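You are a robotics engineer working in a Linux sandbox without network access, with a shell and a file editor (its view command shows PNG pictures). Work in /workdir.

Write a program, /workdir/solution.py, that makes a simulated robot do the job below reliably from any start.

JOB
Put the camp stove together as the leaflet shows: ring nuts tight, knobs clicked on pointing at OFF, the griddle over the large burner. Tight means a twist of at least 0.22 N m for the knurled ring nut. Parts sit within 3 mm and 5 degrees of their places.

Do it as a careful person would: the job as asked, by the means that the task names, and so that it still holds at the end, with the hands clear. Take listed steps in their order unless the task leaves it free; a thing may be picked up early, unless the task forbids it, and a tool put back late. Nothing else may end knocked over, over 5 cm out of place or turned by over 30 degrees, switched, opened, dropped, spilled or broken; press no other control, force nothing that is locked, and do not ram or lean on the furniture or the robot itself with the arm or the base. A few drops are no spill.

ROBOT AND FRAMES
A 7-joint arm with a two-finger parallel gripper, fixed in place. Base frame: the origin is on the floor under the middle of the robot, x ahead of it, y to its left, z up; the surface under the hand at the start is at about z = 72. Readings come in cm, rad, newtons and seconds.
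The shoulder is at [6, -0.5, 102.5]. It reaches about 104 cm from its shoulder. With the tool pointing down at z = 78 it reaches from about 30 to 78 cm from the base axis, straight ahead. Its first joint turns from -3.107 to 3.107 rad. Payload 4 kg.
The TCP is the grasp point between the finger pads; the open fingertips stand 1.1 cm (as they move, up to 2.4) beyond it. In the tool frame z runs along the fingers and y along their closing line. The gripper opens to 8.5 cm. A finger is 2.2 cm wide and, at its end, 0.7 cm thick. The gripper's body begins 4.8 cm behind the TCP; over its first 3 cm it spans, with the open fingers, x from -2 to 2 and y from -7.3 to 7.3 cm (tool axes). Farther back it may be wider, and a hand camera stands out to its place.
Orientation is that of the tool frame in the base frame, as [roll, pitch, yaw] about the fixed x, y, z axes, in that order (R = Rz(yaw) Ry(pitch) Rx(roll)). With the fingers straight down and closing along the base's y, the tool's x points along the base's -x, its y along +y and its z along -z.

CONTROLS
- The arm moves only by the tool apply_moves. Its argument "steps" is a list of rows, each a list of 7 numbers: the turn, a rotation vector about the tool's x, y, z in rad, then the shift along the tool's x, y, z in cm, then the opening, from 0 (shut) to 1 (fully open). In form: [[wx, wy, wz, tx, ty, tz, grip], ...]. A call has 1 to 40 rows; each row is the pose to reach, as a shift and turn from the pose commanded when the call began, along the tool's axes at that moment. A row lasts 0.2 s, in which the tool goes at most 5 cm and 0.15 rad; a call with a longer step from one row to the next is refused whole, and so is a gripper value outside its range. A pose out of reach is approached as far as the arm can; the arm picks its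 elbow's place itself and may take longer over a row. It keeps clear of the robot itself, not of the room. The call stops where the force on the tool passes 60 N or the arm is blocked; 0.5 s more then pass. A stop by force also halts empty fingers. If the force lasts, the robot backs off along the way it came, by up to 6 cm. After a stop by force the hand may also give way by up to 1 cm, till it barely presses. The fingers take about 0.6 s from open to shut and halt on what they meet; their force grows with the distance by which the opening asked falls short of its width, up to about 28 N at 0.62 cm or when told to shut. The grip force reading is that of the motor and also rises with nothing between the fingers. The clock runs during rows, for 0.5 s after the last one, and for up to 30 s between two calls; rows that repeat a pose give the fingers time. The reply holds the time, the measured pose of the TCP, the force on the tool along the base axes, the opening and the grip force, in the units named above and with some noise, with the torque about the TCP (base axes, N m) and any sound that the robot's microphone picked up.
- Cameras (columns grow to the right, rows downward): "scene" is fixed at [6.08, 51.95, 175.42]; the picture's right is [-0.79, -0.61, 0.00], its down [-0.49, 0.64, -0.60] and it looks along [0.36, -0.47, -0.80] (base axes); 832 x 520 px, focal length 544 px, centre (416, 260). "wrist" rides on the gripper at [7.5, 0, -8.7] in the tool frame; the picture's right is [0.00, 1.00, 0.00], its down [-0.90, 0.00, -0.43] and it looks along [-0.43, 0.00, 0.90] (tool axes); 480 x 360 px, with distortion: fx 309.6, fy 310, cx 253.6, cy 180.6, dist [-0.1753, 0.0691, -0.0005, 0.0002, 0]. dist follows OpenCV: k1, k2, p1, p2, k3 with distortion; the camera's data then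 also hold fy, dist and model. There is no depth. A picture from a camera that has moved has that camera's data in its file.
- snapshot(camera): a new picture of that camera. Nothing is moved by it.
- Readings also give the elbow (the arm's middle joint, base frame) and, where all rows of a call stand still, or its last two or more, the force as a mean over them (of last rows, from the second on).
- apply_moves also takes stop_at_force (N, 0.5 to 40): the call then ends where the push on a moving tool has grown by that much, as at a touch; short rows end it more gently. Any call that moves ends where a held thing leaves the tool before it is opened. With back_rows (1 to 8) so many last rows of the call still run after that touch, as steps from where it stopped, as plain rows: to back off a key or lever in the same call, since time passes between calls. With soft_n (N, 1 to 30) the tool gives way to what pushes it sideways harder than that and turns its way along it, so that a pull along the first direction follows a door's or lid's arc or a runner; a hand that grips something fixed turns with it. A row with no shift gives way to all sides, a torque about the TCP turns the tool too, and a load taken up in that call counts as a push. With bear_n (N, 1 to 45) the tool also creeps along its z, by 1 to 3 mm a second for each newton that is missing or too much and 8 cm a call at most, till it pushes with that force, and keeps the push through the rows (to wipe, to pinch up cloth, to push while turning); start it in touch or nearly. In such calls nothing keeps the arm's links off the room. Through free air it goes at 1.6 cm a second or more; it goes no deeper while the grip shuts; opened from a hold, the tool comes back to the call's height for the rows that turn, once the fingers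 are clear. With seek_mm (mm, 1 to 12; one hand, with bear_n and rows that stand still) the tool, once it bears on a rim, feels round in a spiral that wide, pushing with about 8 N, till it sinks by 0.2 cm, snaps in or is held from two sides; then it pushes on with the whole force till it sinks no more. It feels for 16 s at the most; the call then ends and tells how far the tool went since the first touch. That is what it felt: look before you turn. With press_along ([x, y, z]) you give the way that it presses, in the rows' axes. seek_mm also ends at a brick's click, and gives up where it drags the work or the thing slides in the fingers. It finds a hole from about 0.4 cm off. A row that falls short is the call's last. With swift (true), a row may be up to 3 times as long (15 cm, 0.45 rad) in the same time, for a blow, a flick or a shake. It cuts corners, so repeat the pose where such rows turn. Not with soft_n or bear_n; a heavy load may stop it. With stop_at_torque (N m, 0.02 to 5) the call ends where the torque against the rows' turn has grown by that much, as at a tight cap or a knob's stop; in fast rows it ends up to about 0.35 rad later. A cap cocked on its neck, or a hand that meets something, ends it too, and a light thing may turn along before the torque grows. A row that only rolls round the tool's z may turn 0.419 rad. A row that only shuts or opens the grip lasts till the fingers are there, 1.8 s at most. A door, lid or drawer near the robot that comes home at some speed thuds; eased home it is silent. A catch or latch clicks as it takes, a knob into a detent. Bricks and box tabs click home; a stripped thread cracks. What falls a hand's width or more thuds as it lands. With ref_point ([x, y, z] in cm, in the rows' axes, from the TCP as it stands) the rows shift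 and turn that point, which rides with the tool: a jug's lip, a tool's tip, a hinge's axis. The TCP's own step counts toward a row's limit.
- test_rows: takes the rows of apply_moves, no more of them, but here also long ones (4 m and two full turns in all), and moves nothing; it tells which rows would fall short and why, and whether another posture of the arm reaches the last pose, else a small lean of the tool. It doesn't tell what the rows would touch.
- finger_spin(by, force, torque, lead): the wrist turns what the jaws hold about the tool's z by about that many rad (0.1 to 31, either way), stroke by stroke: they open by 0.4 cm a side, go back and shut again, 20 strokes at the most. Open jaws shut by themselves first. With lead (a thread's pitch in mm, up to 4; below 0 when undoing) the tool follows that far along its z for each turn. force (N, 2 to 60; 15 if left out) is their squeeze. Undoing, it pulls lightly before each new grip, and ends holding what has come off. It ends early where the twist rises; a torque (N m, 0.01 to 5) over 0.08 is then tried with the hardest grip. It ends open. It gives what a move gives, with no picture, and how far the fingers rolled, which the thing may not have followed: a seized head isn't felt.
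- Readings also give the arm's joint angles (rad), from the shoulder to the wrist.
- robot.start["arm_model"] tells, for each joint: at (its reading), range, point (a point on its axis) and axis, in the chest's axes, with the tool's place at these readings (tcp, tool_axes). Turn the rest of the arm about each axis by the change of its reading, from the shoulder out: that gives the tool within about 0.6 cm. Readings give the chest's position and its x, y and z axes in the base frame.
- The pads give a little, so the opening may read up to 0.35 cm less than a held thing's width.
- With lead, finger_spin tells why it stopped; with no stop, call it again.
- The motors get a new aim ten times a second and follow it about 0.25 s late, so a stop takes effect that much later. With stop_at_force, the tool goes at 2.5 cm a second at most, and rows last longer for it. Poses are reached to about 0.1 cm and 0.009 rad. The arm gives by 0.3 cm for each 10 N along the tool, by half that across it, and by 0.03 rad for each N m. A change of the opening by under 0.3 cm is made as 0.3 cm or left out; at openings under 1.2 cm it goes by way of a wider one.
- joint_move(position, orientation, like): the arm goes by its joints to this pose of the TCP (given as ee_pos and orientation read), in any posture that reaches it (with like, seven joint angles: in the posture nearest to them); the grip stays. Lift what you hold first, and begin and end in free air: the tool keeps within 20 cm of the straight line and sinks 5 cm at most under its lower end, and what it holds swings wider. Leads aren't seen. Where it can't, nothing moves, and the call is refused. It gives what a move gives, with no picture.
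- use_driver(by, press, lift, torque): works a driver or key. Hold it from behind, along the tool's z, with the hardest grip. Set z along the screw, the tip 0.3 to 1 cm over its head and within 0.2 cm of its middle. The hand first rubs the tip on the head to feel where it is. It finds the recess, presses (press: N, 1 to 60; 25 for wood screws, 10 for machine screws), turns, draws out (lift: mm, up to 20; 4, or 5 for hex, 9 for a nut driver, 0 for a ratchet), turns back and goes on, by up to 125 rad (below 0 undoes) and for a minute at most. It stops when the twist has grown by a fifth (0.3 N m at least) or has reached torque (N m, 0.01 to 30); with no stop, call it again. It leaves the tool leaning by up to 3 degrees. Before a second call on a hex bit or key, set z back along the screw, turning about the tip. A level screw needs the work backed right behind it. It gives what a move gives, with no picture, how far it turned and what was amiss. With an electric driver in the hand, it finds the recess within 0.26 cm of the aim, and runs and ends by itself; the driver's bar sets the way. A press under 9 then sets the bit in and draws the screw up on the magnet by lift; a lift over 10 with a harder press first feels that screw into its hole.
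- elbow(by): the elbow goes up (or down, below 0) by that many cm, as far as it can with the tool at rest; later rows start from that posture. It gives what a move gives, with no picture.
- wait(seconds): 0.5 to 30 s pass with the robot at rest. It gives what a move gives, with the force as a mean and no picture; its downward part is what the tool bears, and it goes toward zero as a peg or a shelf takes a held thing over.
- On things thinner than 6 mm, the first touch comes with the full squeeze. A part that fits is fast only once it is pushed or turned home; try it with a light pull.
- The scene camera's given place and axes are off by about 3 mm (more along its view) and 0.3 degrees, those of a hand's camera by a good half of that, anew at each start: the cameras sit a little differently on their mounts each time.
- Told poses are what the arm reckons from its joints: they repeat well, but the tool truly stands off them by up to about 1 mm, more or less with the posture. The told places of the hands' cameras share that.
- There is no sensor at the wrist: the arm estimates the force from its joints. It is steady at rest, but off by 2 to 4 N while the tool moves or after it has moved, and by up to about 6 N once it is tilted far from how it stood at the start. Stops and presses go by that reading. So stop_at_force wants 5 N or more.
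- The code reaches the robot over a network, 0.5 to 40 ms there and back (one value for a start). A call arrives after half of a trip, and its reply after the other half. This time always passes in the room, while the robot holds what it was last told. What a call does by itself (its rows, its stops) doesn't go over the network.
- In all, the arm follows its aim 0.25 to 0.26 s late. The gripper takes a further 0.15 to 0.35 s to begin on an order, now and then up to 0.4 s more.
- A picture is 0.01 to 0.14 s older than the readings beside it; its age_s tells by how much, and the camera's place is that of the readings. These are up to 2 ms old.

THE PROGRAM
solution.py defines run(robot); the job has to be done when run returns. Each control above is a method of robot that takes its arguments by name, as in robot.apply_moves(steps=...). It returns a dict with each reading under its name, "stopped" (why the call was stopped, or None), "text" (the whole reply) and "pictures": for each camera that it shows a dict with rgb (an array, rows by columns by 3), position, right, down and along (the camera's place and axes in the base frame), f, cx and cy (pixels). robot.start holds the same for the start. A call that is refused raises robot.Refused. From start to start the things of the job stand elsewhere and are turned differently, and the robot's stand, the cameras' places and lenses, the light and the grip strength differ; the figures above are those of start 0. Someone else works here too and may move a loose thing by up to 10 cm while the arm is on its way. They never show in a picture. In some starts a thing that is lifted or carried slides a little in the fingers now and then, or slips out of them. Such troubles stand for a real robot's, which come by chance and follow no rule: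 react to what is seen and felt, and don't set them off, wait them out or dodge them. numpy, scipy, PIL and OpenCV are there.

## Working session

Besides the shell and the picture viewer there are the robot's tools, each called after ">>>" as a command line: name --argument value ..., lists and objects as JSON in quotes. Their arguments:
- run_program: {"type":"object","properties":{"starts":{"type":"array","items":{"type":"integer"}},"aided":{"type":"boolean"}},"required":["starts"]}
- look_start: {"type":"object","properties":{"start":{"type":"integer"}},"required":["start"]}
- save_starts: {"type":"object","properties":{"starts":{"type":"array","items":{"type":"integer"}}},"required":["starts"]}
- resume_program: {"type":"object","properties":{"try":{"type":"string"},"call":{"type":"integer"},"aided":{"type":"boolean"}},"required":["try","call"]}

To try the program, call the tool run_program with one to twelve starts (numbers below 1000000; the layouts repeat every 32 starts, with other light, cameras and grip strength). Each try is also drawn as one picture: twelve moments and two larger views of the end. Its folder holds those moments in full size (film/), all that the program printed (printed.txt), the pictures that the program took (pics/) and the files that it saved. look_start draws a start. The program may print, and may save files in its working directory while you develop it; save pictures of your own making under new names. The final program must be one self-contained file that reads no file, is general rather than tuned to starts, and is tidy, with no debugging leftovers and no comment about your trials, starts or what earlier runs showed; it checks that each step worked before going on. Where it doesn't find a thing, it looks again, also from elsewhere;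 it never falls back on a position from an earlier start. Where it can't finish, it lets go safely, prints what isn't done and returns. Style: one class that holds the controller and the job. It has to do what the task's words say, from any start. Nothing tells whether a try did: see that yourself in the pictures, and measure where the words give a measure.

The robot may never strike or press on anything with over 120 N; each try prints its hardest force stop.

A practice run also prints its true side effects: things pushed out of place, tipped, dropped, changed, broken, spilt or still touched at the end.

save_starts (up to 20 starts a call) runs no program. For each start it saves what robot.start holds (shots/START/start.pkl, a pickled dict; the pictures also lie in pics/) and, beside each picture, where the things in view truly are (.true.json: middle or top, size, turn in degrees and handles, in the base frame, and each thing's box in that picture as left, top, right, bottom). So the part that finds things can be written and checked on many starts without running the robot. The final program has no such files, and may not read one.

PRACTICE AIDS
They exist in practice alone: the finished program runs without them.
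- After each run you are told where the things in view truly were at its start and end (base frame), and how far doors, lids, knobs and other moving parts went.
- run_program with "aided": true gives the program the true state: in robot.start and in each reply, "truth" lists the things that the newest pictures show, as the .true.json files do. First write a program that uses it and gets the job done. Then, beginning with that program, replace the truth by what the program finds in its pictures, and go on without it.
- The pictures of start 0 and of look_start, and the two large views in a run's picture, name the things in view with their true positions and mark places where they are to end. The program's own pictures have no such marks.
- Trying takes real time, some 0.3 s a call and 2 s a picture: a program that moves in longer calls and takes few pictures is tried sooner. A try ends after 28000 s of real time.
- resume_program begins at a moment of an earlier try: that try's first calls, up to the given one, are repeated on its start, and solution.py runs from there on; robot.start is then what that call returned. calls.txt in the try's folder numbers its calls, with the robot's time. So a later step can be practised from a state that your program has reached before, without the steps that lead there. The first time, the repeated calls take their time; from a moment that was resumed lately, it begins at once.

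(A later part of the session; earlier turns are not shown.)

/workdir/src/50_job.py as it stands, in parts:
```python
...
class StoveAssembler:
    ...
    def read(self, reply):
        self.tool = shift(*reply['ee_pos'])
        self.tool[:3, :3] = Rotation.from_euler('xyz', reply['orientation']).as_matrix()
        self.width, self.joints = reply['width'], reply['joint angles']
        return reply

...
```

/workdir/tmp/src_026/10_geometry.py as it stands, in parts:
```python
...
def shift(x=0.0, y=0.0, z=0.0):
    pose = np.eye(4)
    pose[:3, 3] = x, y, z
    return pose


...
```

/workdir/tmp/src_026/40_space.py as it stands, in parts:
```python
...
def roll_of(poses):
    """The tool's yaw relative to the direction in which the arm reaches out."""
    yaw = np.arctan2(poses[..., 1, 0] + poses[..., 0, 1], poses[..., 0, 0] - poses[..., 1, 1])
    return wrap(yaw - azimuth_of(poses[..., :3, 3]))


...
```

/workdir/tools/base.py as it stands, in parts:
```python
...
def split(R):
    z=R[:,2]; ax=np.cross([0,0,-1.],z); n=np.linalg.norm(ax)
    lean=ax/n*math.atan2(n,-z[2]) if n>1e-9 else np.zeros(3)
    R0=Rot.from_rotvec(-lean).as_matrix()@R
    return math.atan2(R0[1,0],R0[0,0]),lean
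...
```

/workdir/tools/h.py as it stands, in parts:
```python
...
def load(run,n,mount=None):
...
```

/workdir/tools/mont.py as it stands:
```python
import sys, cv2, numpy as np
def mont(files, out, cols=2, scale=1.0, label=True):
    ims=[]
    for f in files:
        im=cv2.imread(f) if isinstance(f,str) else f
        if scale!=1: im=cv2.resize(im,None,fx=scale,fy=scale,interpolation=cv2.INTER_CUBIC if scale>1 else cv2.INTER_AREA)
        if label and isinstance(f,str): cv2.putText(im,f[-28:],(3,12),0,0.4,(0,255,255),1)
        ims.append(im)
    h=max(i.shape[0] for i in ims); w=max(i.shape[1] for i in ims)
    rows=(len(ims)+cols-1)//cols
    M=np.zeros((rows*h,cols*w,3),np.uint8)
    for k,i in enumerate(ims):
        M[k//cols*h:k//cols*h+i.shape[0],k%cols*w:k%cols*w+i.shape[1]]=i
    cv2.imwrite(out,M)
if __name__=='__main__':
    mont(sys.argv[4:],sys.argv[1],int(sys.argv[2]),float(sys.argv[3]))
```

>>> run_program --starts '[1,17,18,20]' --aided true

```text
start 1: the program ran to its end; ended at 1264 s after 497 calls; force stops 0; side effects: none; picture: runs/028_start1/film.png
truly, at the start (base frame, cm): camp stove body middle [36.8, 31.3, 75.9], turned -44.0 degrees; drip bowl middle [53.6, 57.2, 72.7], turned -67.0 degrees; large burner cup middle [49.1, 1.5, 73.2], turned 30.0 degrees; large flame ring middle [59.0, -4.1, 72.7], turned -106.0 degrees; large burner top middle [1.2, 67.2, 72.6], turned 31.0 degrees; pan support middle [35.1, 60.5, 75.3], turned -122.0 degrees; drip bowl middle [71.8, 19.4, 72.7], turned 123.0 degrees; small burner cup middle [68.3, 30.1, 73.2], turned 168.0 degrees; small flame ring middle [67.5, 9.0, 72.7], turned -30.0 degrees; small burner top middle [61.4, 23.6, 72.6], turned -107.0 degrees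; pan support middle [24.1, 73.5, 75.3], turned 8.0 degrees; short wind shield middle [44.2, 45.0, 78.0], turned -46.0 degrees; short wind shield middle [54.4, 34.2, 78.0], turned -46.0 degrees; long wind shield middle [52.4, 42.5, 78.0], turned -46.0 degrees; pitta griddle middle [15.0, 42.7, 73.8], turned -42.0 degrees; knurled ring nut middle [53.8, 7.9, 72.5], turned -129.0 degrees
truly, at the end (base frame, cm): camp stove body middle [36.8, 31.3, 75.9], turned -44.0 degrees; drip bowl middle [42.6, 27.1, 77.7], turned -81.0 degrees; pan support middle [42.6, 27.1, 80.3], turned -134.0 degrees; drip bowl middle [32.4, 37.0, 77.7], turned 153.0 degrees; small burner cup middle [42.6, 27.0, 79.8], turned -176.0 degrees; small burner top middle [42.7, 27.0, 82.0], turned -90.0 degrees; pan support middle [32.3, 37.1, 80.3], turned -44.0 degrees; short wind shield middle [27.7, 42.0, 82.0], turned 46.0 degrees; short wind shield middle [47.9, 22.6, 82.0], turned 46.0 degrees; long wind shield middle [42.7, 37.4, 82.0], turned -44.0 degrees; pitta griddle middle [32.3, 37.1, 84.7], turned -44.0 degrees; control knob middle [28.2, 28.1, 78.4], turned -43.0 degrees; knurled ring nut middle [42.7, 27.0, 77.8], turned 135.0 degrees; control knob middle [34.0, 22.6, 78.4], turned -43.0 degrees; slotted shield stand middle [51.4, 41.5, 73.4], turned -47.0 degrees
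103 s2 MISHAP in put_on/tighten : test: spin cut off
143 s3 MISHAP in put_on/tighten : test: spin cut off
389 s15 MISHAP in pick : a move was stopped: test slip
435 s16 MISHAP in put_on/lower : test: put it back
491 s17 MISHAP in put_on/lower/press_down : a move was stopped: test slip
fitted 18, 5 notes

start 17: the program ran to its end; ended at 1205 s after 488 calls; force stops 0; side effects: none; picture: runs/028_start17/film.png
truly, at the start (base frame, cm): camp stove body middle [31.5, 38.6, 75.9], turned -45.0 degrees; drip bowl middle [58.8, 33.9, 72.7], turned -11.0 degrees; large burner cup middle [46.4, 11.1, 73.2], turned 45.0 degrees; large flame ring middle [49.5, 1.8, 72.7], turned 132.0 degrees; large burner top middle [31.7, 69.9, 72.6], turned -145.0 degrees; pan support middle [22.2, 63.9, 75.3], turned -51.0 degrees; drip bowl middle [72.2, 16.7, 72.7], turned -63.0 degrees; small burner cup middle [57.8, -5.9, 73.2], turned 73.0 degrees; small flame ring middle [55.0, 20.3, 72.7], turned -51.0 degrees; small burner top middle [65.4, 7.9, 72.6], turned 58.0 degrees; pan support middle [10.1, 77.4, 75.3], turned -154.0 degrees; short wind shield middle [38.5, 56.3, 78.0], turned -43.0 degrees; short wind shield middle [49.3, 46.2, 78.0], turned -43.0 degrees; long wind shield middle [46.8, 54.4, 78.0], turned -43.0 degrees; pitta griddle middle [8.5, 56.6, 73.8], turned -113.0 degrees; knurled ring nut middle [30.2, 20.4, 72.5], turned -34.0 degrees
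truly, at the end (base frame, cm): camp stove body middle [31.5, 38.6, 75.9], turned -45.0 degrees; drip bowl middle [37.3, 34.3, 77.7], turned -57.0 degrees; pan support middle [27.1, 44.4, 80.3], turned -45.0 degrees; drip bowl middle [27.1, 44.4, 77.7], turned -34.0 degrees; small burner cup middle [37.4, 34.2, 79.8], turned 133.0 degrees; small burner top middle [37.4, 34.2, 82.0], turned 103.0 degrees; pan support middle [37.3, 34.4, 80.3], turned 135.0 degrees; short wind shield middle [22.6, 49.5, 82.0], turned 45.0 degrees; short wind shield middle [42.5, 29.7, 82.0], turned 45.0 degrees; long wind shield middle [37.4, 44.4, 82.0], turned -45.0 degrees; pitta griddle middle [27.2, 44.5, 84.7], turned -45.0 degrees; control knob middle [22.9, 35.6, 78.4], turned -44.0 degrees; knurled ring nut middle [37.3, 34.2, 77.8], turned 10.0 degrees; control knob middle [28.6, 30.0, 78.4], turned -45.0 degrees; slotted shield stand middle [45.4, 53.0, 73.4], turned -44.0 degrees
83 s2 MISHAP in pick/confirm : the ring nut is not where it was
108 s2 MISHAP in put_on/tighten : test: spin cut off
386 s15 MISHAP in put_on/lower/press_down : a move was stopped: test slip
404 s16 MISHAP in pick : a move was stopped: test slip
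450 s17 MISHAP in put_on/lower : test: put it back
fitted 18, 5 notes

start 18: the program ran to its end; ended at 1317 s after 548 calls; force stops 0; side effects: none; picture: runs/028_start18/film.png
truly, at the start (base frame, cm): camp stove body middle [38.6, 38.6, 75.9], turned -45.0 degrees; drip bowl middle [66.9, 32.6, 72.7], turned -38.0 degrees; large burner cup middle [54.3, 14.8, 73.2], turned 50.0 degrees; large flame ring middle [59.0, 1.4, 72.7], turned -111.0 degrees; large burner top middle [8.1, 68.1, 72.6], turned -126.0 degrees; pan support middle [39.8, 71.3, 75.3], turned 79.0 degrees; drip bowl middle [78.8, 19.1, 72.7], turned 159.0 degrees; small flame ring middle [59.4, 20.3, 72.7], turned 172.0 degrees; small burner top middle [51.3, 4.5, 72.6], turned 36.0 degrees; pan support middle [18.9, 80.7, 75.3], turned -65.0 degrees; short wind shield middle [45.2, 53.8, 78.0], turned -47.0 degrees; short wind shield middle [55.2, 42.9, 78.0], turned -47.0 degrees; long wind shield middle [53.3, 51.2, 78.0], turned -47.0 degrees; pitta griddle middle [19.9, 55.5, 73.8], turned -29.0 degrees; knurled ring nut middle [44.8, 12.6, 72.5], turned -164.0 degrees; control knob middle [73.7, 4.9, 73.1], turned 165.0 degrees
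truly, at the end (base frame, cm): camp stove body middle [38.6, 38.6, 75.9], turned -45.0 degrees; drip bowl middle [34.1, 44.4, 77.7], turned -68.0 degrees; pan support middle [44.4, 34.3, 80.3], turned 45.0 degrees; drip bowl middle [44.5, 34.3, 77.7], turned 174.0 degrees; small burner cup middle [44.4, 34.3, 79.8], turned -96.0 degrees; small flame ring middle [44.4, 34.3, 81.2], turned -173.0 degrees; small burner top middle [44.3, 34.4, 82.0], turned 66.0 degrees; pan support middle [34.2, 44.5, 80.3], turned -45.0 degrees; short wind shield middle [29.6, 49.6, 82.0], turned 45.0 degrees; short wind shield middle [49.5, 29.7, 82.0], turned 45.0 degrees; long wind shield middle [44.5, 44.5, 82.0], turned -45.0 degrees; pitta griddle middle [34.2, 44.4, 84.7], turned -45.0 degrees; control knob middle [35.7, 30.0, 78.4], turned -45.0 degrees; knurled ring nut middle [34.2, 44.4, 77.8], turned 31.0 degrees; control knob middle [30.0, 35.6, 78.4], turned -45.0 degrees; slotted shield stand middle [51.4, 49.5, 73.4], turned -48.0 degrees
101 s2 MISHAP in put_on/tighten : test: spin cut off
140 s3 MISHAP in put_on/tighten : test: spin cut off
284 s10 MISHAP in put_on : a move was stopped: stopped in row 6: the held thing left the tool; the commanded pose is n
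386 s14 MISHAP in put_on : a move was stopped: stopped in row 6: the held thing left the tool; the commanded pose is n
446 s15 MISHAP in put_on/lower/press_down : a move was stopped: test slip
fitted 18, 7 notes

start 20: the program ran to its end; ended at 1443 s after 598 calls; force stops 0; side effects: stove back on the floor; picture: runs/028_start20/film.png
truly, at the start (base frame, cm): camp stove body middle [38.0, -3.6, 75.9], turned 86.0 degrees; drip bowl middle [59.6, -28.1, 72.7], turned -73.0 degrees; large burner cup middle [42.8, -57.6, 73.2], turned 9.0 degrees; large flame ring middle [36.2, -38.3, 72.7], turned 6.0 degrees; large burner top middle [44.8, 35.4, 72.6], turned -88.0 degrees; pan support middle [57.0, 18.5, 75.3], turned -90.0 degrees; drip bowl middle [56.9, -51.9, 72.7], turned 105.0 degrees; small burner cup middle [44.8, -34.9, 73.2], turned -76.0 degrees; small flame ring middle [33.7, -30.6, 72.7], turned -110.0 degrees; small burner top middle [33.8, -49.4, 72.6], turned -44.0 degrees; pan support middle [57.3, 34.6, 75.3], turned -120.0 degrees; short wind shield middle [60.0, 3.3, 78.0], turned -65.0 degrees; short wind shield middle [66.3, -10.1, 78.0], turned -65.0 degrees; long wind shield middle [66.9, -1.7, 78.0], turned -65.0 degrees; pitta griddle middle [40.5, 21.0, 73.8], turned -89.0 degrees; knurled ring nut middle [37.1, -24.1, 72.5], turned 26.0 degrees
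truly, at the end (base frame, cm): camp stove body middle [38.0, -3.6, 75.9], turned 86.0 degrees; drip bowl middle [37.6, 3.7, 77.7], turned -135.0 degrees; pan support middle [37.5, 3.6, 80.3], turned -94.0 degrees; small burner cup middle [37.5, 3.7, 79.8], turned -18.0 degrees; small flame ring middle [37.6, 3.7, 81.2], turned -53.0 degrees; small burner top middle [37.7, 3.7, 82.0], turned 25.0 degrees; pan support middle [36.5, -10.7, 80.3], turned 176.0 degrees; short wind shield middle [35.7, -17.4, 82.0], turned -4.0 degrees; short wind shield middle [37.6, 10.2, 82.0], turned -4.0 degrees; pitta griddle middle [36.5, -10.6, 84.7], turned -95.0 degrees; knurled ring nut middle [37.5, 3.7, 77.8], turned 74.0 degrees; control knob middle [45.9, -8.2, 78.4], turned 85.0 degrees; control knob middle [46.4, -0.2, 78.4], turned 86.0 degrees; slotted shield stand middle [65.2, -2.5, 73.4], turned -66.0 degrees
Stopped, because no long wind shield was found. Not fitted: long wind shield
71 s1 MISHAP in pick/confirm : the drip bowl is not where it was
142 s2 MISHAP in put_on/tighten : test: spin cut off
184 s3 MISHAP in put_on/tighten : test: spin cut off
439 s15 MISHAP in pick : a move was stopped: test slip
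485 s16 MISHAP in put_on/lower : test: put it back
fitted 17, 9 notes
```

```bash
cd /workdir; awk '/STEP 2 /{f=1} /STEP 4 /{f=0} f' runs/028_start1/log.txt | grep "spin\|stray\|MISHAP\|STEP" | cut -c1-200; grep -h " spin " runs/028_start17/log.txt | cut -c1-200;  awk '/STEP 17/{f=1} f' runs/028_start20/log.txt | grep -v "plan r\|confirm" | cut -c1-230 | head -40
```

```text
[  79  152.6] STEP 2 ring nut
[  97  228.6] spin 10.996 [32.26, 37.04, 80.82] [0.26, -0.05, 0.26] w 4.99 q [1.363, 0.719, 0.635, 1.813, -0.574, 0.808, -2.635]
[  99  280.7] spin 10.996 [32.21, 37.04, 80.59] [-0.01, 0.11, 0.23] w 4.99 q [1.389, 0.73, 0.665, 1.82, -0.593, 0.803, -2.621]
[ 101  332.2] spin 10.996 [32.32, 36.99, 80.14] [0.14, 0.28, 0.34] w 4.92 q [1.389, 0.738, 0.668, 1.827, -0.616, 0.792, -2.592]
[ 103  365.1] STOP finger_spin the twist at the wrist rose to the torque asked for w 4.96 F [0.5, -0.9, -1.5]
[ 103  365.1] spin 4.573 [32.24, 36.96, 80.1] [0.31, -0.02, 0.24] w 4.96 q [1.255, 0.689, 0.463, 1.833, -0.456, 0.719, -1.995]
[ 103  365.1] MISHAP in put_on/tighten : test: spin cut off | []
[ 113  385.8]   stray hunt ring nut m0.81 t1 [32.29 36.94 77.86] TRUE d[ 0.01  0.06 -0.06] tilt 0 yaw -94.0/2
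[ 121  409.1]   stray hunt ring nut m0.74 t179 [32.29 36.96 77.84] TRUE d[ 0.01  0.04 -0.04] tilt 0 yaw -94.0/92
[ 123  431.8] spin -1.501 [32.27, 36.99, 79.95] [0.3, 0.3, 0.31] w 5.12 q [0.48, 0.815, -0.745, 1.789, 0.724, 0.836, 2.421]
[ 124  474.6] STOP finger_spin the twist at the wrist rose to the torque asked for w 4.92 F [2.2, -0.2, -0.9]
[ 124  474.6] spin 6.388 [32.27, 37.03, 79.89] [0.22, 0.19, 0.34] w 4.92 q [0.988, 0.668, 0.054, 1.803, -0.049, 0.681, -0.25]
[ 125  476.4] STEP 3 ring nut
[ 143  548.5] spin 10.996 [42.65, 27.07, 80.86] [0.19, 0.11, 0.48] w 4.99 q [1.117, 0.747, 0.747, 1.827, -0.675, 0.833, -2.538]
[ 143  548.5] MISHAP in put_on/tighten : test: spin cut off | []
[ 153  570.3]   stray hunt ring nut m0.83 t179 [42.7  27.03 78.44] TRUE d[-10.4    9.97  -0.64] tilt 0 yaw -95.0/-12
[ 161  594.2]   stray hunt ring nut m0.73 t180 [42.71 27.03 78.5 ] TRUE d[-10.41   9.97  -0.7 ] tilt 0 yaw -95.0/64
[ 163  640.4] spin 10.996 [42.69, 27.11, 80.44] [0.23, 0.14, 0.29] w 4.99 q [1.166, 0.787, 0.838, 1.831, -0.759, 0.869, -2.477]
[ 165  692.9] spin 10.996 [42.61, 27.02, 80.24] [0.27, 0.19, 0.21] w 4.92 q [1.1, 0.759, 0.737, 1.824, -0.688, 0.836, -2.529]
[ 167  726.1] STOP finger_spin the twist at the wrist rose to the torque asked for w 4.92 F [0.5, 0.1, -1.0]
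[ 167  726.1] spin 4.573 [42.66, 27.14, 80.02] [0.03, 0.03, 0.17] w 4.92 q [0.967, 0.707, 0.504, 1.817, -0.48, 0.744, -1.824]
[ 102  228.0] spin 10.996 [27.12, 44.42, 80.57] [0.26, 0.12, -0.12] w 5.05 q [1.52, 0.78, 0.635, 1.693, -0.579, 0.859, -2.656]
[ 104  280.4] spin 10.996 [27.17, 44.51, 80.37] [0.25, -0.03, -0.06] w 5.05 q [1.497, 0.784, 0.611, 1.681, -0.569, 0.866, -2.663]
[ 106  332.3] spin 10.996 [27.16, 44.43, 80.09] [0.13, -0.09, 0.03] w 5.05 q [1.494, 0.785, 0.607, 1.688, -0.579, 0.855, -2.655]
[ 108  365.6] spin 4.398 [27.14, 44.42, 79.95] [0.11, 0.01, -0.09] w 4.9 q [1.377, 0.752, 0.408, 1.674, -0.389, 0.805, -2.049]
[ 108  365.6] MISHAP in put_on/tighten : test: spin cut off | []
[ 128  431.2] spin -1.501 [27.13, 44.45, 79.98] [0.44, 0.04, -0.11] w 5.13 q [0.642, 0.906, -0.833, 1.658, 0.801, 0.944, 2.41]
[ 129  463.8] spin 5.411 [27.12, 44.46, 79.96] [0.12, 0.15, -0.15] w 4.98 q [0.934, 0.75, -0.305, 1.667, 0.3, 0.766, 0.476]
[ 148  527.8] spin 10.996 [37.32, 34.24, 80.68] [0.08, 0.23, -0.12] w 5.09 q [1.272, 0.754, 0.703, 1.789, -0.644, 0.845, -2.578]
[ 150  580.0] spin 10.996 [37.31, 34.22, 80.61] [0.16, 0.11, 0.03] w 5.05 q [1.26, 0.75, 0.684, 1.784, -0.625, 0.841, -2.587]
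[ 152  632.1] spin 10.996 [37.34, 34.27, 80.08] [-0.21, 0.11, 0.01] w 5.05 q [1.255, 0.759, 0.675, 1.792, -0.639, 0.822, -2.581]
[ 154  665.4] spin 4.573 [37.33, 34.3, 80.0] [0.24, 0.21, -0.12] w 4.9 q [1.171, 0.728, 0.525, 1.777, -0.487, 0.777, -2.105]
[ 522 1277.5] STEP 17 long wind shield
[ 526 1288.0]   shield r57 az-7 roll-2.10 lean[-0. -0.] m0.65 s0.88 [-0.08 -0.07  0.02] [-0.7  0.  -0.5] [ 0.22 -0.    0.02] [ 0.   0.  -0.5] TRUE d[ 0.01  0.17 -0.02] tilt 0 yaw -66.0/-66
[ 534 1299.6]   picked w 0.23 [0.63, 0.53] vs plan [0. 0. 0.] [0. 0. 0.] free [0. 0. 0.] [0. 0. 0.]
[ 536 1307.5]   hold    w 0.23 TRUE d[0.05 0.16 0.  ] tilt 0 yaw -94.0/-94
[ 536 1307.5]   follow r24 az-7 roll-1.53 lean[ 0. -0.] m0.38 s0.63 [-0.01 -0.08 -0.  ] [ 0.  0. -0.]
[ 538 1308.8]   hold    w 0.23 TRUE d[0.05 0.16 0.  ] tilt 0 yaw -94.0/-94
[ 541 1312.8] LET GO long wind shield 0 [29.86 -3.04 88.67]
[ 541 1312.8] MISHAP in put_on/lower/press_down : a move was stopped: test slip | []
[ 541 1312.8]    last None F [2.9, 0.3, 0.3] T [-0.13, 0.45, 0.26] w 0.0 miss [ 0.1  -0.01 -0.16] [-0.1  0.  -0.1] q [1.091, 0.445, 1.627, 2.393, -0.595, 0.869, -0.693]
[ 543 1317.9] SLIP None tool [28.48, -2.07, 94.97] since grip 3.6 moved [-1.33  0.83  2.49]
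[ 543 1317.9] STOP apply_moves stopped in row 8: the held thing left the tool; the commanded pose is now the measured one w 0.0 F [3.0, 0.6, 0.4]
[ 543 1317.9] HEARD thud find_shield/measure_shield/look_at
[ 543 1317.9] MISHAP in find_shield/measure_shield/look_at : a move was stopped: stopped in row 8: the held thing left the tool; the commanded pose is now the measured one | []
[ 543 1317.9]    last stopped in row 8: the held thing left the tool; the commanded pose is now the measured one F [3.0, 0.6, 0.4] T [-0.15, 0.38, 0.16] w 0.0 miss [-4.84  0.94  8.7 ] [ -0.8 -12.3 175.7] q [1.241, 0.733, 2.112, 2.
[ 550 1343.0]   shield r19 az-17 roll-2.41 lean[-0.  0.] m0.19 s0.94 [-0.04 -0.05  0.  ] [ 0.1  0.  -0.1] [-0.  0.  0.] [0. 0. 0.] TRUE d[-19.05 -22.88 -79.4 ] tilt 120 yaw -164.0/86
[ 556 1354.9] find_rack [0.21 0.28 0.26 0.28]
[ 560 1365.5]   shield r56 az-7 roll-2.09 lean[-0.  0.] m0.41 s1.00 [ 0.09 -0.15 -0.  ] [ 0.4  0.  -1.1] [ 0.79 -1.19 -0.  ] [ 0.   0.  -1.1] TRUE d[-53.53 -22.9  -75.5 ] tilt 119 yaw -163.0/-67
[ 567 1374.8] MISHAP in pick : the fingers did not close on the long wind shield | ['m0.40 s0.94 [-0.01 -0.06  0.02] [ 0.2  0.  -0.1]', 'm0.37 s0.89 [-0.01 -0.    0.02] [ 0.1 -0.  -0.1]']
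[ 567 1374.8]    last None F [1.8, 2.1, -1.3] T [-0.38, 0.3, 0.17] w 0.0 miss [-0.01 -0.05 -0.02] [ 0.1 -0.  -0. ] q [-0.183, 0.859, -0.253, 1.26, 0.22, 1.049, -1.262]
[ 574 1387.5] find_rack [0.23 0.26 0.22 0.22]
[ 578 1398.1]   shield r56 az-8 roll-2.09 lean[0. 0.] m0.37 s0.99 [-0.09  0.    0.  ] [-0.3  0.   0.3] [ 0.21 -0.98  0.  ] [0.  0.  0.3] TRUE d[-53.25 -22.91 -75.5 ] tilt 119 yaw -163.0/-66
[ 585 1412.1] MISHAP in pick : the fingers did not close on the long wind shield | ['m0.42 s0.93 [-0.01 -0.09 -0.  ] [ 0.  -0.  -0.9]', 'm0.45 s0.91 [-0.03 -0.02 -0.  ] [-0.  -0.  -0.1]']
[ 585 1412.1]    last None F [0.4, -0.3, 1.3] T [0.06, 0.17, 0.19] w 0.0 miss [-0.   -0.04 -0.  ] [ 0.  -0.1 -0.1] q [-0.452, 1.009, -0.871, 1.258, 0.766, 1.208, 1.541]
[ 592 1429.7] find_rack [0.27 0.21 0.21 0.24]
[ 596 1440.2]   shield r57 az-7 roll-2.11 lean[-0.  1.] m0.27 s0.91 [-0.13 -0.09 -0.  ] [ 0.3 -0.   0.2] [-0. -0.  0.] [0. 0. 0.] TRUE d[-55.25 -24.68 -75.5 ] tilt 118 yaw -163.0/-66
[ 598 1443.3] END fitted 17 cpu 123
```

```bash
cd /workdir; cat > tools/t25.py <<'E'
exec(open('/workdir/tools/h.py').read())
for run in sys.argv[1:]:
    C=pickle.load(open(f'/workdir/runs/{run}/meta.pkl','rb'))['calls']
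    R={int(l[1:5]):l.split('spin ')[1].split()[0] for l in open(f'/workdir/runs/{run}/log.txt') if '] spin ' in l}
    def roll(c):
        p=shift(*c[3]); p[:3,:3]=Rotation.from_euler('xyz',c[4]).as_matrix(); return float(roll_of(p))
    print(run,' | '.join(f'{roll(C[i-1]):.2f}(q{C[i-1][5][6]:.2f}) {R[c[0]]} {roll(c):.2f}(e{c[5][2]:.2f})' for i,c in enumerate(C) if c[1]=='finger_spin'))
E
python3 tools/t25.py 028_start1 028_start17 028_start18 027_start8 027_start20 023_start143 026_start7
```

```text
028_start1 -1.57(q-1.49) 10.996 3.13(e0.64) | -1.57(q-1.40) 10.996 3.13(e0.67) | -1.57(q-1.37) 10.996 3.14(e0.67) | -1.58(q-1.36) 4.573 -2.41(e0.46) | 1.57(q1.44) -1.501 3.05(e-0.74) | 3.05(q2.42) 6.388 -0.30(e0.05) | -1.57(q-1.18) 10.996 3.14(e0.75) | 1.58(q1.53) 10.996 3.13(e0.84) | -1.57(q-1.21) 10.996 3.13(e0.74) | -1.58(q-1.29) 4.573 -2.26(e0.50)
028_start17 -1.57(q-1.50) 10.996 3.14(e0.64) | -1.57(q-1.40) 10.996 3.13(e0.61) | -1.56(q-1.41) 10.996 3.13(e0.61) | -1.57(q-1.41) 4.398 -2.38(e0.41) | 1.57(q1.28) -1.501 3.06(e-0.83) | 3.06(q2.41) 5.411 0.73(e-0.30) | 1.57(q1.16) 10.996 3.13(e0.70) | -1.57(q-1.34) 10.996 3.14(e0.68) | -1.57(q-1.35) 10.996 3.13(e0.68) | -1.57(q-1.35) 4.573 -2.54(e0.53)
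028_start18 -1.58(q-1.64) 10.996 3.14(e0.58) | -1.57(q-1.44) 10.996 -3.14(e0.60) | -1.57(q-1.43) 10.996 3.13(e0.62) | -1.57(q-1.41) 4.381 -2.27(e0.39) | 1.57(q1.29) 0.017 1.35(e-0.33) | 1.57(q1.31) 10.996 3.14(e0.71) | 1.57(q1.35) 10.996 3.14(e0.73) | -1.57(q-1.32) 10.996 3.14(e0.69) | -1.57(q-1.35) 5.061 -0.45(e-0.02)
027_start8 -0.25(q-0.46) 12.497 2.95(e0.58) | -0.24(q-0.40) 12.497 2.96(e0.61) | -0.25(q-0.38) 12.497 2.96(e0.62) | -0.25(q-0.38) 0.192 -0.53(e-0.09) | -0.56(q-0.58) 12.497 -0.50(e-0.05) | -0.56(q-0.58) 12.497 -0.51(e-0.05) | -0.56(q-0.59) 12.497 -0.49(e-0.04) | -0.56(q-0.58) 0.192 -0.86(e0.05)
027_start20 -0.01(q0.07) 12.497 -3.08(e0.95) | 0.00(q0.11) 12.497 -3.08(e0.96) | 0.00(q0.12) 12.497 -3.08(e0.95) | 0.00(q0.12) 4.259 -1.28(e0.47) | -0.46(q-0.29) 12.497 2.75(e1.01) | -0.45(q-0.29) 12.497 2.75(e0.99) | -0.46(q-0.30) 12.497 2.75(e0.98) | -0.45(q-0.29) 0.471 0.06(e0.00)
023_start143 0.29(q0.38) 12.497 -2.79(e0.82) | 0.30(q0.25) 12.497 -2.78(e0.80) | 0.29(q0.23) 12.497 -2.79(e0.78) | 0.30(q0.22) 2.618 -1.48(e0.42) | -0.57(q-0.46) 12.497 2.63(e0.92) | -0.57(q-0.48) 12.497 2.65(e0.91) | -0.57(q-0.49) 12.497 2.65(e0.89) | -0.57(q-0.49) 3.159 -0.87(e0.16)
026_start7 0.05(q-0.13) 12.497 -3.03(e0.53) | 0.05(q-0.16) 12.497 -3.02(e0.53) | 0.05(q-0.16) 12.497 -3.02(e0.53) | 0.05(q-0.16) 0.995 -1.19(e0.05) | -0.53(q-0.58) 12.497 2.67(e0.77) | -0.54(q-0.55) 12.497 2.67(e0.79) | -0.53(q-0.54) 12.497 2.67(e0.79) | -0.53(q-0.53) 0.471 -0.14(e-0.12)
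```

```bash
cd /workdir && wc src/*.py && cat src/50_job.py | head -420
```

```text
   86   280  2023 src/10_geometry.py
  153   978  7295 src/20_outlines.py
   24   158  1056 src/25_hand.py
  250  1672 12519 src/30_vision.py
   84   654  4957 src/32_strays.py
   90   557  4429 src/35_fixtures.py
  215  1316  9816 src/40_space.py
  123   870  6416 src/45_steps.py
  765  4401 40305 src/50_job.py
 1790 10886 88816 total
# ------------------------------------------------------------------ the job

STOVE_MARKS = np.vstack([STOVE_POSTS, STOVE_WASHERS, STOVE_ARROWS])
STOVE_OUTLINE = np.vstack([STOVE_BODY, STOVE_MARKS])
STOVE_SHELL = np.vstack([STOVE_BODY, STOVE_ARROWS])
MOUNT_SPREAD = (0.2, 0.2, 0.35, 0.006, 0.006, 0.006)
SEARCH_OFFSETS = (0, 0), (0, 0), (0.18, 0), (-0.18, 0), (0, 0.15), (0, -0.15), (0.4, 0), (-0.4, 0)
STRAY_VIEWS = (0.0, 0.0), (0.45, -1.6), (0.35, PI), (0.45, 1.6)
ATTEMPTS = 12
MOST_SAG = 0.35
NUT_TORQUE, NUT_LEAD = 0.33, 1.5


def straightened(pose):
    """A leaning shield's pose, set upright about its middle."""
    return standing(*carry(pose, 5 * UP)[:2], pose[2, 3], yaw_of(pose))


def settled(sightings):
    """One part for each place that has sightings: of the kind that they favour, the surest first."""
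    parts, left = [], sorted(sightings, key=lambda part: -part.weight)
    while left:
        here = [part for part in left if overlap(part, left[0])]
        left = [part for part in left if not overlap(part, left[0])]
        votes = [sum(other.weight for other in here if other.kind is part.kind) for part in here]
        parts.append((max(votes), here[int(np.argmax(votes))]))
    return [part for _, part in sorted(parts, key=lambda entry: -entry[0])]


def in_place(step, seat, pose):
    """Whether a part at a pose is as it should be on its seat; a shield may lean in its channel."""
    if step.kind.family == 'shield':
        return np.all(np.abs((inverse(pose) @ seat)[:2, 3]) < (0.24, 0.8))
    change = inverse(seat) @ pose
    twist = np.abs(wrap(yaw_of(change) - np.array(step.yaws))).min() if step.kind.symmetry else 0.0
    return np.linalg.norm(change[:3, 3]) < 0.25 and max(tilt_of(change), twist) < 0.075


class StoveAssembler:
    """Drives the arm, keeps track of what stands where, and works through the leaflet."""

    def __init__(self, robot):
        self.robot = robot
        self.mount = np.eye(4)
        self.stove = self.table = self.table_colour = self.rack = self.leaflet = None
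        self.sightings, self.hints, self.fitted, self.failed = [], [], [], []
        self.shields = [SimpleNamespace(kind=kind, slot=slot, pose=None) for kind, slot in RACK_SLOTS]
        self.held = self.lost = self.stray = None
        self.read(robot.start)
        self.aim, self.opening = self.tool, FULL_OPENING

    # -------------------------------------------------------------- the arm

    def read(self, reply):
        self.tool = shift(*reply['ee_pos'])
        self.tool[:3, :3] = Rotation.from_euler('xyz', reply['orientation']).as_matrix()
        self.width, self.joints = reply['width'], reply['joint angles']
        return reply

    def send(self, poses, **options):
        """Moves through the poses, one row each, and keeps track of the pose that is commanded."""
        for first in range(0, len(poses), 40):
            batch = np.array(poses[first:first + 40])
            moves = inverse(self.aim) @ batch
            rows = np.c_[Rotation.from_matrix(moves[:, :3, :3]).as_rotvec(), moves[:, :3, 3],
                         np.full(len(moves), min(self.opening / FULL_OPENING, 1.0))]
            reply = self.read(self.robot.apply_moves(steps=rows.tolist(), **options))
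            miss = inverse(batch[-1]) @ self.tool
            miss = np.r_[miss[:3, 3], rotvec_of(miss)]
            on_track = not reply['stopped'] and np.all(np.abs(miss) < (0.25, 0.25, 0.25, 0.03, 0.03, 0.03))
            self.aim = batch[-1] @ nudge(0.15 * miss) if on_track else self.tool
            if reply['stopped']:
                if 'stop_at_force' not in options or 'as much as was asked' not in reply['stopped']:
                    raise RuntimeError(f"a move was stopped: {reply['stopped']}")
                break
        return reply

    def move(self, goal, stride=3.0):
        """Goes straight to a pose; an arm that stays short of it gets its elbow raised."""
        for attempt in range(4):
            if attempt == 2:
                self.read(self.robot.elbow(by=20.0))
            self.send(paced(straight(self.aim, goal), stride))
            if alike(self.tool, goal, 0.25, 0.03):
                return
        raise RuntimeError('the arm fell short of a pose')

    def set_jaws(self, opening):
        self.opening = opening
        self.send([self.aim])

    def spheres(self):
        """The hand and what it holds."""
        hand = np.vstack([hand_spheres(self.width), hand_spheres(max(self.opening, 0.0))])
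        return hand if self.held is None else np.vstack([hand, part_spheres(self.held.kind, self.held.pose)])

    def travel(self, goal, floor=0.0):
        """Goes up, round the arm's axis at the lowest height that is clear, and down to a pose."""
        twisted = self.joints[5] < -0.4 or self.joints[3] > 2.5 or max(abs(self.joints[2]), abs(self.joints[4])) > 2.0
        if twisted and self.held is None:
            self.unwind()
        start, end = to_polar(self.aim), to_polar(goal)
        start[3] = self.joints[6] + wrap(start[3] - self.joints[6])
        spheres, solids = self.spheres(), self.solids()
        wanted = min(1.5, clearance(goal, spheres, solids) - 0.1)
        routes = []
        for z in np.arange(max(min(start[2], end[2]), floor), max(116.0, start[2], end[2], floor) + 1, 1.5):
            over_start, over_end = start.copy(), end.copy()
            over_start[2], over_end[2] = max(z, start[2]), max(z, end[2])
            room = clearance(swing(over_start, over_end)(np.linspace(0, 1, 70)), spheres, solids).min()
            routes.append((room, [start, over_start, over_end, end]))
            if room >= wanted:
                break
        corners = max(routes, key=lambda route: route[0])[1]
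        poses = [pose for a, b in zip(corners, corners[1:]) if np.abs(a - b).max() > 1e-3
                 for pose in paced(swing(a, b), 4.5 if self.held is None else 2.0)]
        if poses:
            self.send(poses)
        if not alike(self.tool, goal, 0.25, 0.03):
            self.move(goal)

    def press_down(self, goal, force, beyond=0.5):
        """Lowers the tool onto a pose till it presses with a force; returns how far above it that was."""
        height = self.aim[2, 3] - goal[2, 3]
        levels = np.r_[np.arange(height - 0.3, 1.0, -0.3), np.arange(min(height - 0.15, 0.9), -beyond, -0.15)]
        reply = self.send(lifted(goal, levels), stop_at_force=force)
        return self.tool[2, 3] - goal[2, 3], reply

    # -------------------------------------------------------------- looking

    def look(self):
        """A picture from the hand's camera, with the fingers masked out."""
        view = make_view(self.robot.snapshot(camera='wrist')['pictures']['wrist'], self.mount)
        for hull in finger_hulls(self.width):
            blank_out(view, carry(self.tool, hull))
        return view

    def look_at(self, target, distance, slant, roll, floor=0.0):
        """A picture of a point, or as near to that view as the hand has room; roll 0 looks from beyond it."""
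        azimuth = azimuth_of(target)
        options = np.array(list(itertools.product((0, 5, 10, 20), (0, 0.15, 0.3, 0.5, 0.75, -0.25), wrap(ALL_YAWS))))
        poses = np.array([standing(*target, azimuth) @ turn(y=-inward) @ camera_pose(distance + more, slant, roll, spin)
                          for more, inward, spin in options])
        costs = np.abs(options) @ (0.12, 5.0, 0.3) + (PI - tilt_of(poses)) ** 2
        spheres, solids = self.spheres(), self.solids()
        usable = (reach_margin(poses) >= 0) & (lowest(poses, spheres) > TABLE_Z + 2)
        for index in np.argsort(costs):
            if usable[index] and clearance(poses[index], spheres, solids) > 2:
                self.travel(poses[index], floor)
                return self.look()
        raise RuntimeError('there is no room to look from')

    def views_round(self, pose):
        return [self.look_at(pose[:3, 3] + 3 * UP, 36.0, 0.35, roll) for roll in (-1.9, PI, 1.9)]

    def sweep(self, radius, roll, azimuths):
        """Pictures of the table from high up, round the arm."""
        if abs(azimuths[0] - azimuth_of(self.tool[:3, 3])) > abs(azimuths[-1] - azimuth_of(self.tool[:3, 3])):
            azimuths = azimuths[::-1]
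        views = []
        for azimuth in azimuths:
            self.travel(shift(*around_arm(radius, azimuth, TABLE_Z)) @ camera_pose(50.0, 0.0, azimuth + roll), 110.0)
            views.append(self.look())
        return views

    def near_sweep(self):
        return self.sweep(52.0, PI / 2, np.radians(np.arange(-84, 85, 24)))

    def far_sweep(self, offset=0.0):
        azimuths = [a for a in np.radians(np.arange(-120, 121, 24)) + offset
                    if inside(self.table, around_arm(70.0, a, TABLE_Z)) > -4]
        return self.sweep(70.0, 0.0, azimuths)

    def unwind(self):
        """Rises, and takes up the arm's plain posture with the elbow on top."""
        self.send(paced(straight(self.aim, lifted(self.aim, [114.0 - self.aim[2, 3]])[0]), 3.0))
        azimuth = float(np.clip(azimuth_of(self.tool[:3, 3]), -1.4, 1.4))
        goal = shift(*around_arm(42.0, azimuth, 116.0)) @ tool_pose(azimuth, 0.4)
        with contextlib.suppress(self.robot.Refused):
            self.read(self.robot.joint_move(
                position=goal[:3, 3].tolist(), like=[azimuth, 0.0, 0.0, 1.4, 0.0, 1.3, 0.0],
                orientation=Rotation.from_matrix(goal[:3, :3]).as_euler('xyz').tolist()))
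            self.aim = self.tool

    def survey(self):
        """Finds the table, the stove, the rack, the leaflet and the loose parts."""
        self.unwind()
        views = self.near_sweep()
        self.find_stove(views)
        self.table, _ = find_table(make_mosaic(views), self.stove)
        views += self.far_sweep()
        self.table, self.table_colour = find_table(make_mosaic(views), self.stove)
        self.find_rack(views)
        self.find_leaflet(views)
        self.calibrate()
        for view in views:
            view.pose = view.told @ self.mount
            self.note_parts(view)

    def find_stove(self, views):
        """Finds the green stove, and with it the parts that are on it."""
        mosaic, before = make_mosaic(views), self.stove
        guess = find_patch(mosaic, mosaic.green, (15, 10)) @ shift(z=DECK_Z - TABLE_Z)
        outline = STOVE_SHELL if self.fitted else STOVE_OUTLINE
        self.stove = lock_on(facing_views(views, guess), outline, both_ways(guess, before), (2, 2), 0.12).pose
        for part in self.fitted:
            part.pose = self.stove @ inverse(before) @ part.pose

    def find_rack(self, views):
        """Finds the brown rack and the shields in it; the gap between the short ones tells its front."""
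        mosaic = make_mosaic(views)
        free = (box_distance(mosaic.grid, self.stove, (15, 10)) > 1.5) & (inside(self.table, mosaic.grid) > 1)
        guess = find_patch(mosaic, np.clip(-greener(mosaic, self.table_colour), -0.05, 0.4) * free, (14, 4))
        views = facing_views(views, guess)
        shields = np.vstack([placed(part.slot, part.kind.outline) for part in self.shields])
        self.rack = lock_on(views, np.vstack([RACK_BLOCK, shields]), both_ways(guess, self.rack), (1.4, 1.5), 0.14).pose
        if self.rack_is_full():
            self.rack = max(both_ways(self.rack), key=lambda way: agreement(
                views, shields[np.abs(shields[:, 0]) < 3], poses_around(way, (0, 0.6, 0.1), (1, 0.6, 0.1)), 1.0).max())
        for part in self.shields:
            part.pose = self.rack @ part.slot

    def rack_is_full(self):
        return len(self.shields) == len(RACK_SLOTS) and self.lost is None

    def find_leaflet(self, views):
        """Finds the leaflet, which stands facing the arm."""
        mosaic = make_mosaic(views)
        free = (box_distance(mosaic.grid, self.stove, (15, 10)) > 1.5) & (inside(self.table, mosaic.grid) > -12)
        free &= np.linalg.norm((mosaic.grid - SHOULDER)[..., :2], axis=2) > 30
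        guess = find_patch(mosaic, np.clip(greener(mosaic, self.table_colour), 0, 0.15) * free, (21, 7))
        guess = max(both_ways(guess), key=lambda pose: pose[:2, 1] @ (pose[:2, 3] - SHOULDER[:2])) @ shift(y=-6)
        scene = make_view(self.robot.snapshot(camera='scene')['pictures']['scene'], np.eye(4))
        views = [*facing_views(views, guess, 4), scene]
        for guesses in ([guess], poses_around(guess, (0, 10, 10), (1, 10, 10), (5, 0.45, 0.45))):
            found = lock_on(views, LEAFLET, guesses, (6, 7), 0.25)
            if found.match > 0.45:
                break
        self.leaflet = found.pose

    def calibrate(self):
        """Measures the stove's pose and the camera's true mount together, in views from all round."""
        middle, (large, small) = self.stove[:3, 3], (carry(self.stove, np.array([*at, 2.9])) for at in POSTS)
        views = [self.look_at(*aim, floor=92.0) for aim in (
            (middle, 32, 0.0, 0.0), (middle, 26, 0.3, -1.9), (large, 18, 0.45, -1.0), (middle, 23, 0.0, 0.5),
            (small, 18, 0.45, 1.2), (middle, 26, 0.3, 1.9))]
        self.stove = lock_on(views[:2], STOVE_OUTLINE, both_ways(self.stove), (1, 1), 0.04).pose
        for outline, reach in ((STOVE_OUTLINE, 6.0), (STOVE_MARKS, 4.0), (STOVE_MARKS, 2.0)):
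            found = fit(views, outline, self.stove, (1, 1, 0.002, 0, 0, 0.1), reach, MOUNT_SPREAD)
            self.stove, self.mount = found.pose, self.mount @ found.mount
            for view in views:
                view.pose = view.told @ self.mount
        if found.match < 0.4:
            raise RuntimeError('the stove was not found')

    # -------------------------------------------------------------- what stands where

    def unhidden(self, view):
        """A view with the leaflet and the loose shields masked out."""
        view = copy_of(view)
        blank_out(view, carry(self.leaflet @ LEAFLET_BOARD, corners(-21.5, 21.5, -0.5, 30.5, -1, 0)))
        for shield in self.shields:
            blank_out(view, carry(shield.pose, corners(-shield.kind.radius, shield.kind.radius, 0, 0, 0, 10)))
        return view

    def note_parts(self, view):
        """Notes the loose parts that a view shows, and returns those that stand upright."""
        view = self.unhidden(view)
        blank_out(view, carry(self.stove, corners(-15, 15, -10, 10, -5, 0)))
        found = [part for part in spot_parts(view, ROUND_KINDS) if inside(self.table, part.pose[:3, 3]) > -2
                 and box_distance(part.pose[:3, 3], self.stove, (15, 10)) > 1
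                 and box_distance(part.pose[:3, 3], self.rack, (14, 3.5)) > 1]
        upright = [part for part in found if part.upright]
        self.sightings += upright
        self.hints += [part for part in found if not part.upright]
        return upright

    def forget(self, part):
        self.sightings = [other for other in self.sightings if not overlap(part, other)]

    def loose_parts(self):
        return settled(self.sightings)

    def solids(self, without=(), body=True):
        """Everything that the hand has to keep clear of, but for some parts and maybe the stove's body."""
        if self.leaflet is None:
            return []
        solids = [box(self.rack, 14.1, 3.6, 0.0, 2.8), *deck_solids(self.stove),
                  box(self.leaflet @ LEAFLET_BOARD @ shift(y=15.2), 21.3, 15.7, -1.0, 0.3),
                  *(tube(self.stove @ shift(*at), 1.0, 2.9) for at in POSTS)]
        if body:
            solids += [box(self.stove, 15.0, 10.0, -5.0, 0.0), box(self.stove @ shift(9.0, 10.6), 4.0, 0.6, -4.0, -1.0)]
        for part in self.loose_parts() + self.shields + self.fitted:
            if not any(part is other for other in (*without, self.held and self.held.part)):
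                solids += solids_of(part.kind, part.pose)
        return solids

    def floor_under(self, pose):
        """The height of the deck or the table, whichever lies under a pose."""
        return DECK_Z if box_distance(pose[:3, 3], self.stove, (15, 10)) < 0 and pose[2, 3] > DECK_Z - 1 else TABLE_Z

    # -------------------------------------------------------------- planning

    def placings(self, step, seat, held, opening):
        """The tool poses that put a held part at its seat, with their costs."""
        below = [part for part in self.fitted if apart(part.pose, seat) < 1 and step.kind is not SUPPORT]
        poses = np.array([seat @ turn(z=yaw) @ inverse(held) for yaw in step.yaws])
        solids = [solid for solid in self.solids(below, body=False) if apart(solid.pose, seat) > 0.5]
        margin = reach_margin(shift(z=step.hover + 0.5) @ poses)
        cramped = np.where(margin < 0, np.inf, 0.06 * np.maximum(5 - margin, 0) ** 2)
        return poses, pose_costs(poses, opening, near(solids, seat), DECK_Z) + cramped

    def plan(self, part, step=None):
        """The grasp that suits both where the part stands and, with a step, where it goes."""
        grasps, floor = grasps_for(part), self.floor_under(part.pose)
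        poses = part.pose @ np.array([grasp.pose for grasp in grasps])
        solids = [solid for solid in near(self.solids([part], body=floor < DECK_Z), part.pose)
                  if part.kind is SUPPORT or floor < DECK_Z or apart(solid.pose, part.pose) > 0.6]
        costs = pose_costs(poses, grasps[0].opening, solids, floor)
        costs += [grasp.cost for grasp in grasps] + 0.1 * np.abs(roll_of(poses) - roll_of(self.tool))
        for failed in self.failed:
            costs += [3.0 * alike(pose, failed, 1.5, 0.35) for pose in poses]
        best, least = None, np.inf
        for index in np.argsort(costs):
            if costs[index] + 0.05 >= least:
                break
            grasp, cost = grasps[index], costs[index]
            if step is not None:
                cost += self.placings(step, self.stove @ step.seat, grasp.held, grasp.opening)[1].min()
            if cost < least:
                best, least = grasp, cost
        if best is None:
            raise RuntimeError(f'there is no way to take the {part.kind.name}')
        return best

    # -------------------------------------------------------------- finding

    def find(self, kind):
        """A loose part of a kind; looks where one was lost, and over the whole table if none is known."""
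        place, self.lost, self.stray, self.hints = self.lost, None, None, []
        stray = None if place is None else self.find_stray(kind, place)
        if stray is not None:
            return stray
        for search in (self.far_sweep, self.near_sweep, lambda: self.far_sweep(0.2), list):
            parts = [part for part in self.loose_parts() if part.kind is kind]
            if parts:
                return min(parts[:2], key=lambda part: any(apart(part.pose, pose) < 8 for pose in self.failed))
            for view in search():
                self.note_parts(view)
        hints = [hint for hint in self.hints
                 if hint.kind is kind and not any(overlap(hint, part) for part in self.loose_parts())]
        strays = (self.find_stray(kind, hint.pose[:3, 3]) for hint in settled(hints)[:4])
        return next(filter(None, strays), None)

    def find_stray(self, kind, place):
        """Looks for a part that may have fallen near a place, from afar and then from close by."""
        self.opening, others = FULL_OPENING, self.loose_parts() + self.fitted
        place = np.r_[place[:2], TABLE_Z + 2]
        for distance in (30.0, 20.0):
            views = [self.unhidden(self.look_at(place, distance, *angles, floor=88.0)) for angles in STRAY_VIEWS]
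            found = hunt(views, kind, place, self.table_colour, others)
            if found is None or found.match < 0.25:
                return None
            place = (found.pose @ kind.middle)[:3, 3]
        if found.match < 0.42:
            return None
        pose, floor = found.pose, self.floor_under(found.pose)
        if kind is NUT and tilt_of(pose) > PI / 2:
            pose = pose @ shift(z=kind.height) @ turn(x=PI)
        level = tilt_of(pose) * kind.radius < 0.25 and abs(pose[2, 3] - floor) < 0.3
        if level:
            pose = standing(*place[:2], floor)
        if kind.symmetry and tilt_of(pose) < 0.7:
            pose = ranked(views, kind.marks, poses_around(pose, (5, PI / kind.symmetry, 0.02)))[0]
        part = SimpleNamespace(kind=kind, pose=pose, weight=10.0)
        if level and not any(overlap(part, other) for other in others):
            self.sightings.append(part)
        else:
            self.stray = part
        return part

    def find_shield(self, step):
        """The next shield: in its channel if it was left there, else in the rack, found anew in case of doubt."""
        shield, seat = self.shields[0], self.stove @ step.seat @ turn(z=step.yaws[0])
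        if self.lost is not None and apart(shift(*self.lost), seat) < 3 and self.measure_shield(shield, seat):
            return shield
        doubtful = self.rack_is_full() or self.lost is not None or self.failed
        if not doubtful and self.measure_shield(shield, shield.pose):
            return shield
        self.opening = FULL_OPENING
        self.find_rack(self.views_round(self.rack))
        return shield if self.measure_shield(shield, shield.pose) else None

    def measure_shield(self, shield, guess):
        """Measures a shield that stands near a pose, in two views in which its ends show; tells if it is there."""
        shield.pose, middle, outline = guess, carry(guess, 6 * UP), shield.kind.outline
        facing = min((wrap(yaw_of(guess) + side - azimuth_of(middle)) for side in (-PI / 2, PI / 2)), key=abs)
        facing += PI if abs(facing) < 1.0 else 0.0
        shield.views = [self.look_at(middle, 20 + shield.kind.radius, 0.45, facing + side) for side in (-0.5, 0.5)]
        pose = ranked(shield.views, outline, poses_around(guess, (0, 2.0, 0.1), (1, 1.0, 0.1)))[0]
        found = fit(shield.views, outline, pose, (1, 0.3, 0.05, 0.02, 0, 0.01))
        if found.match > 0.35:
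            shield.pose = straightened(found.pose)
        return found.match > 0.35

    def confirm(self, part, view, wide=False):
        """Takes a part's pose from a close view, or forgets the part if it is not there.

        A wide view also shows what stands round the part.
        """
        if part is self.stray:
            return
        sightings = self.note_parts(view) if wide else []
        if part.kind.family == 'shield':
            found = fit([*part.views, view], part.kind.outline, part.pose, (0.1, 0.3, 0.02, 0.02, 0, 0.01), 4.0)
            if found.match < 0.3:
                raise RuntimeError(f'the {part.kind.name} is not where it was')
            part.pose = straightened(found.pose)
            return
        found = refine_part([view], part.kind, part.pose)
```

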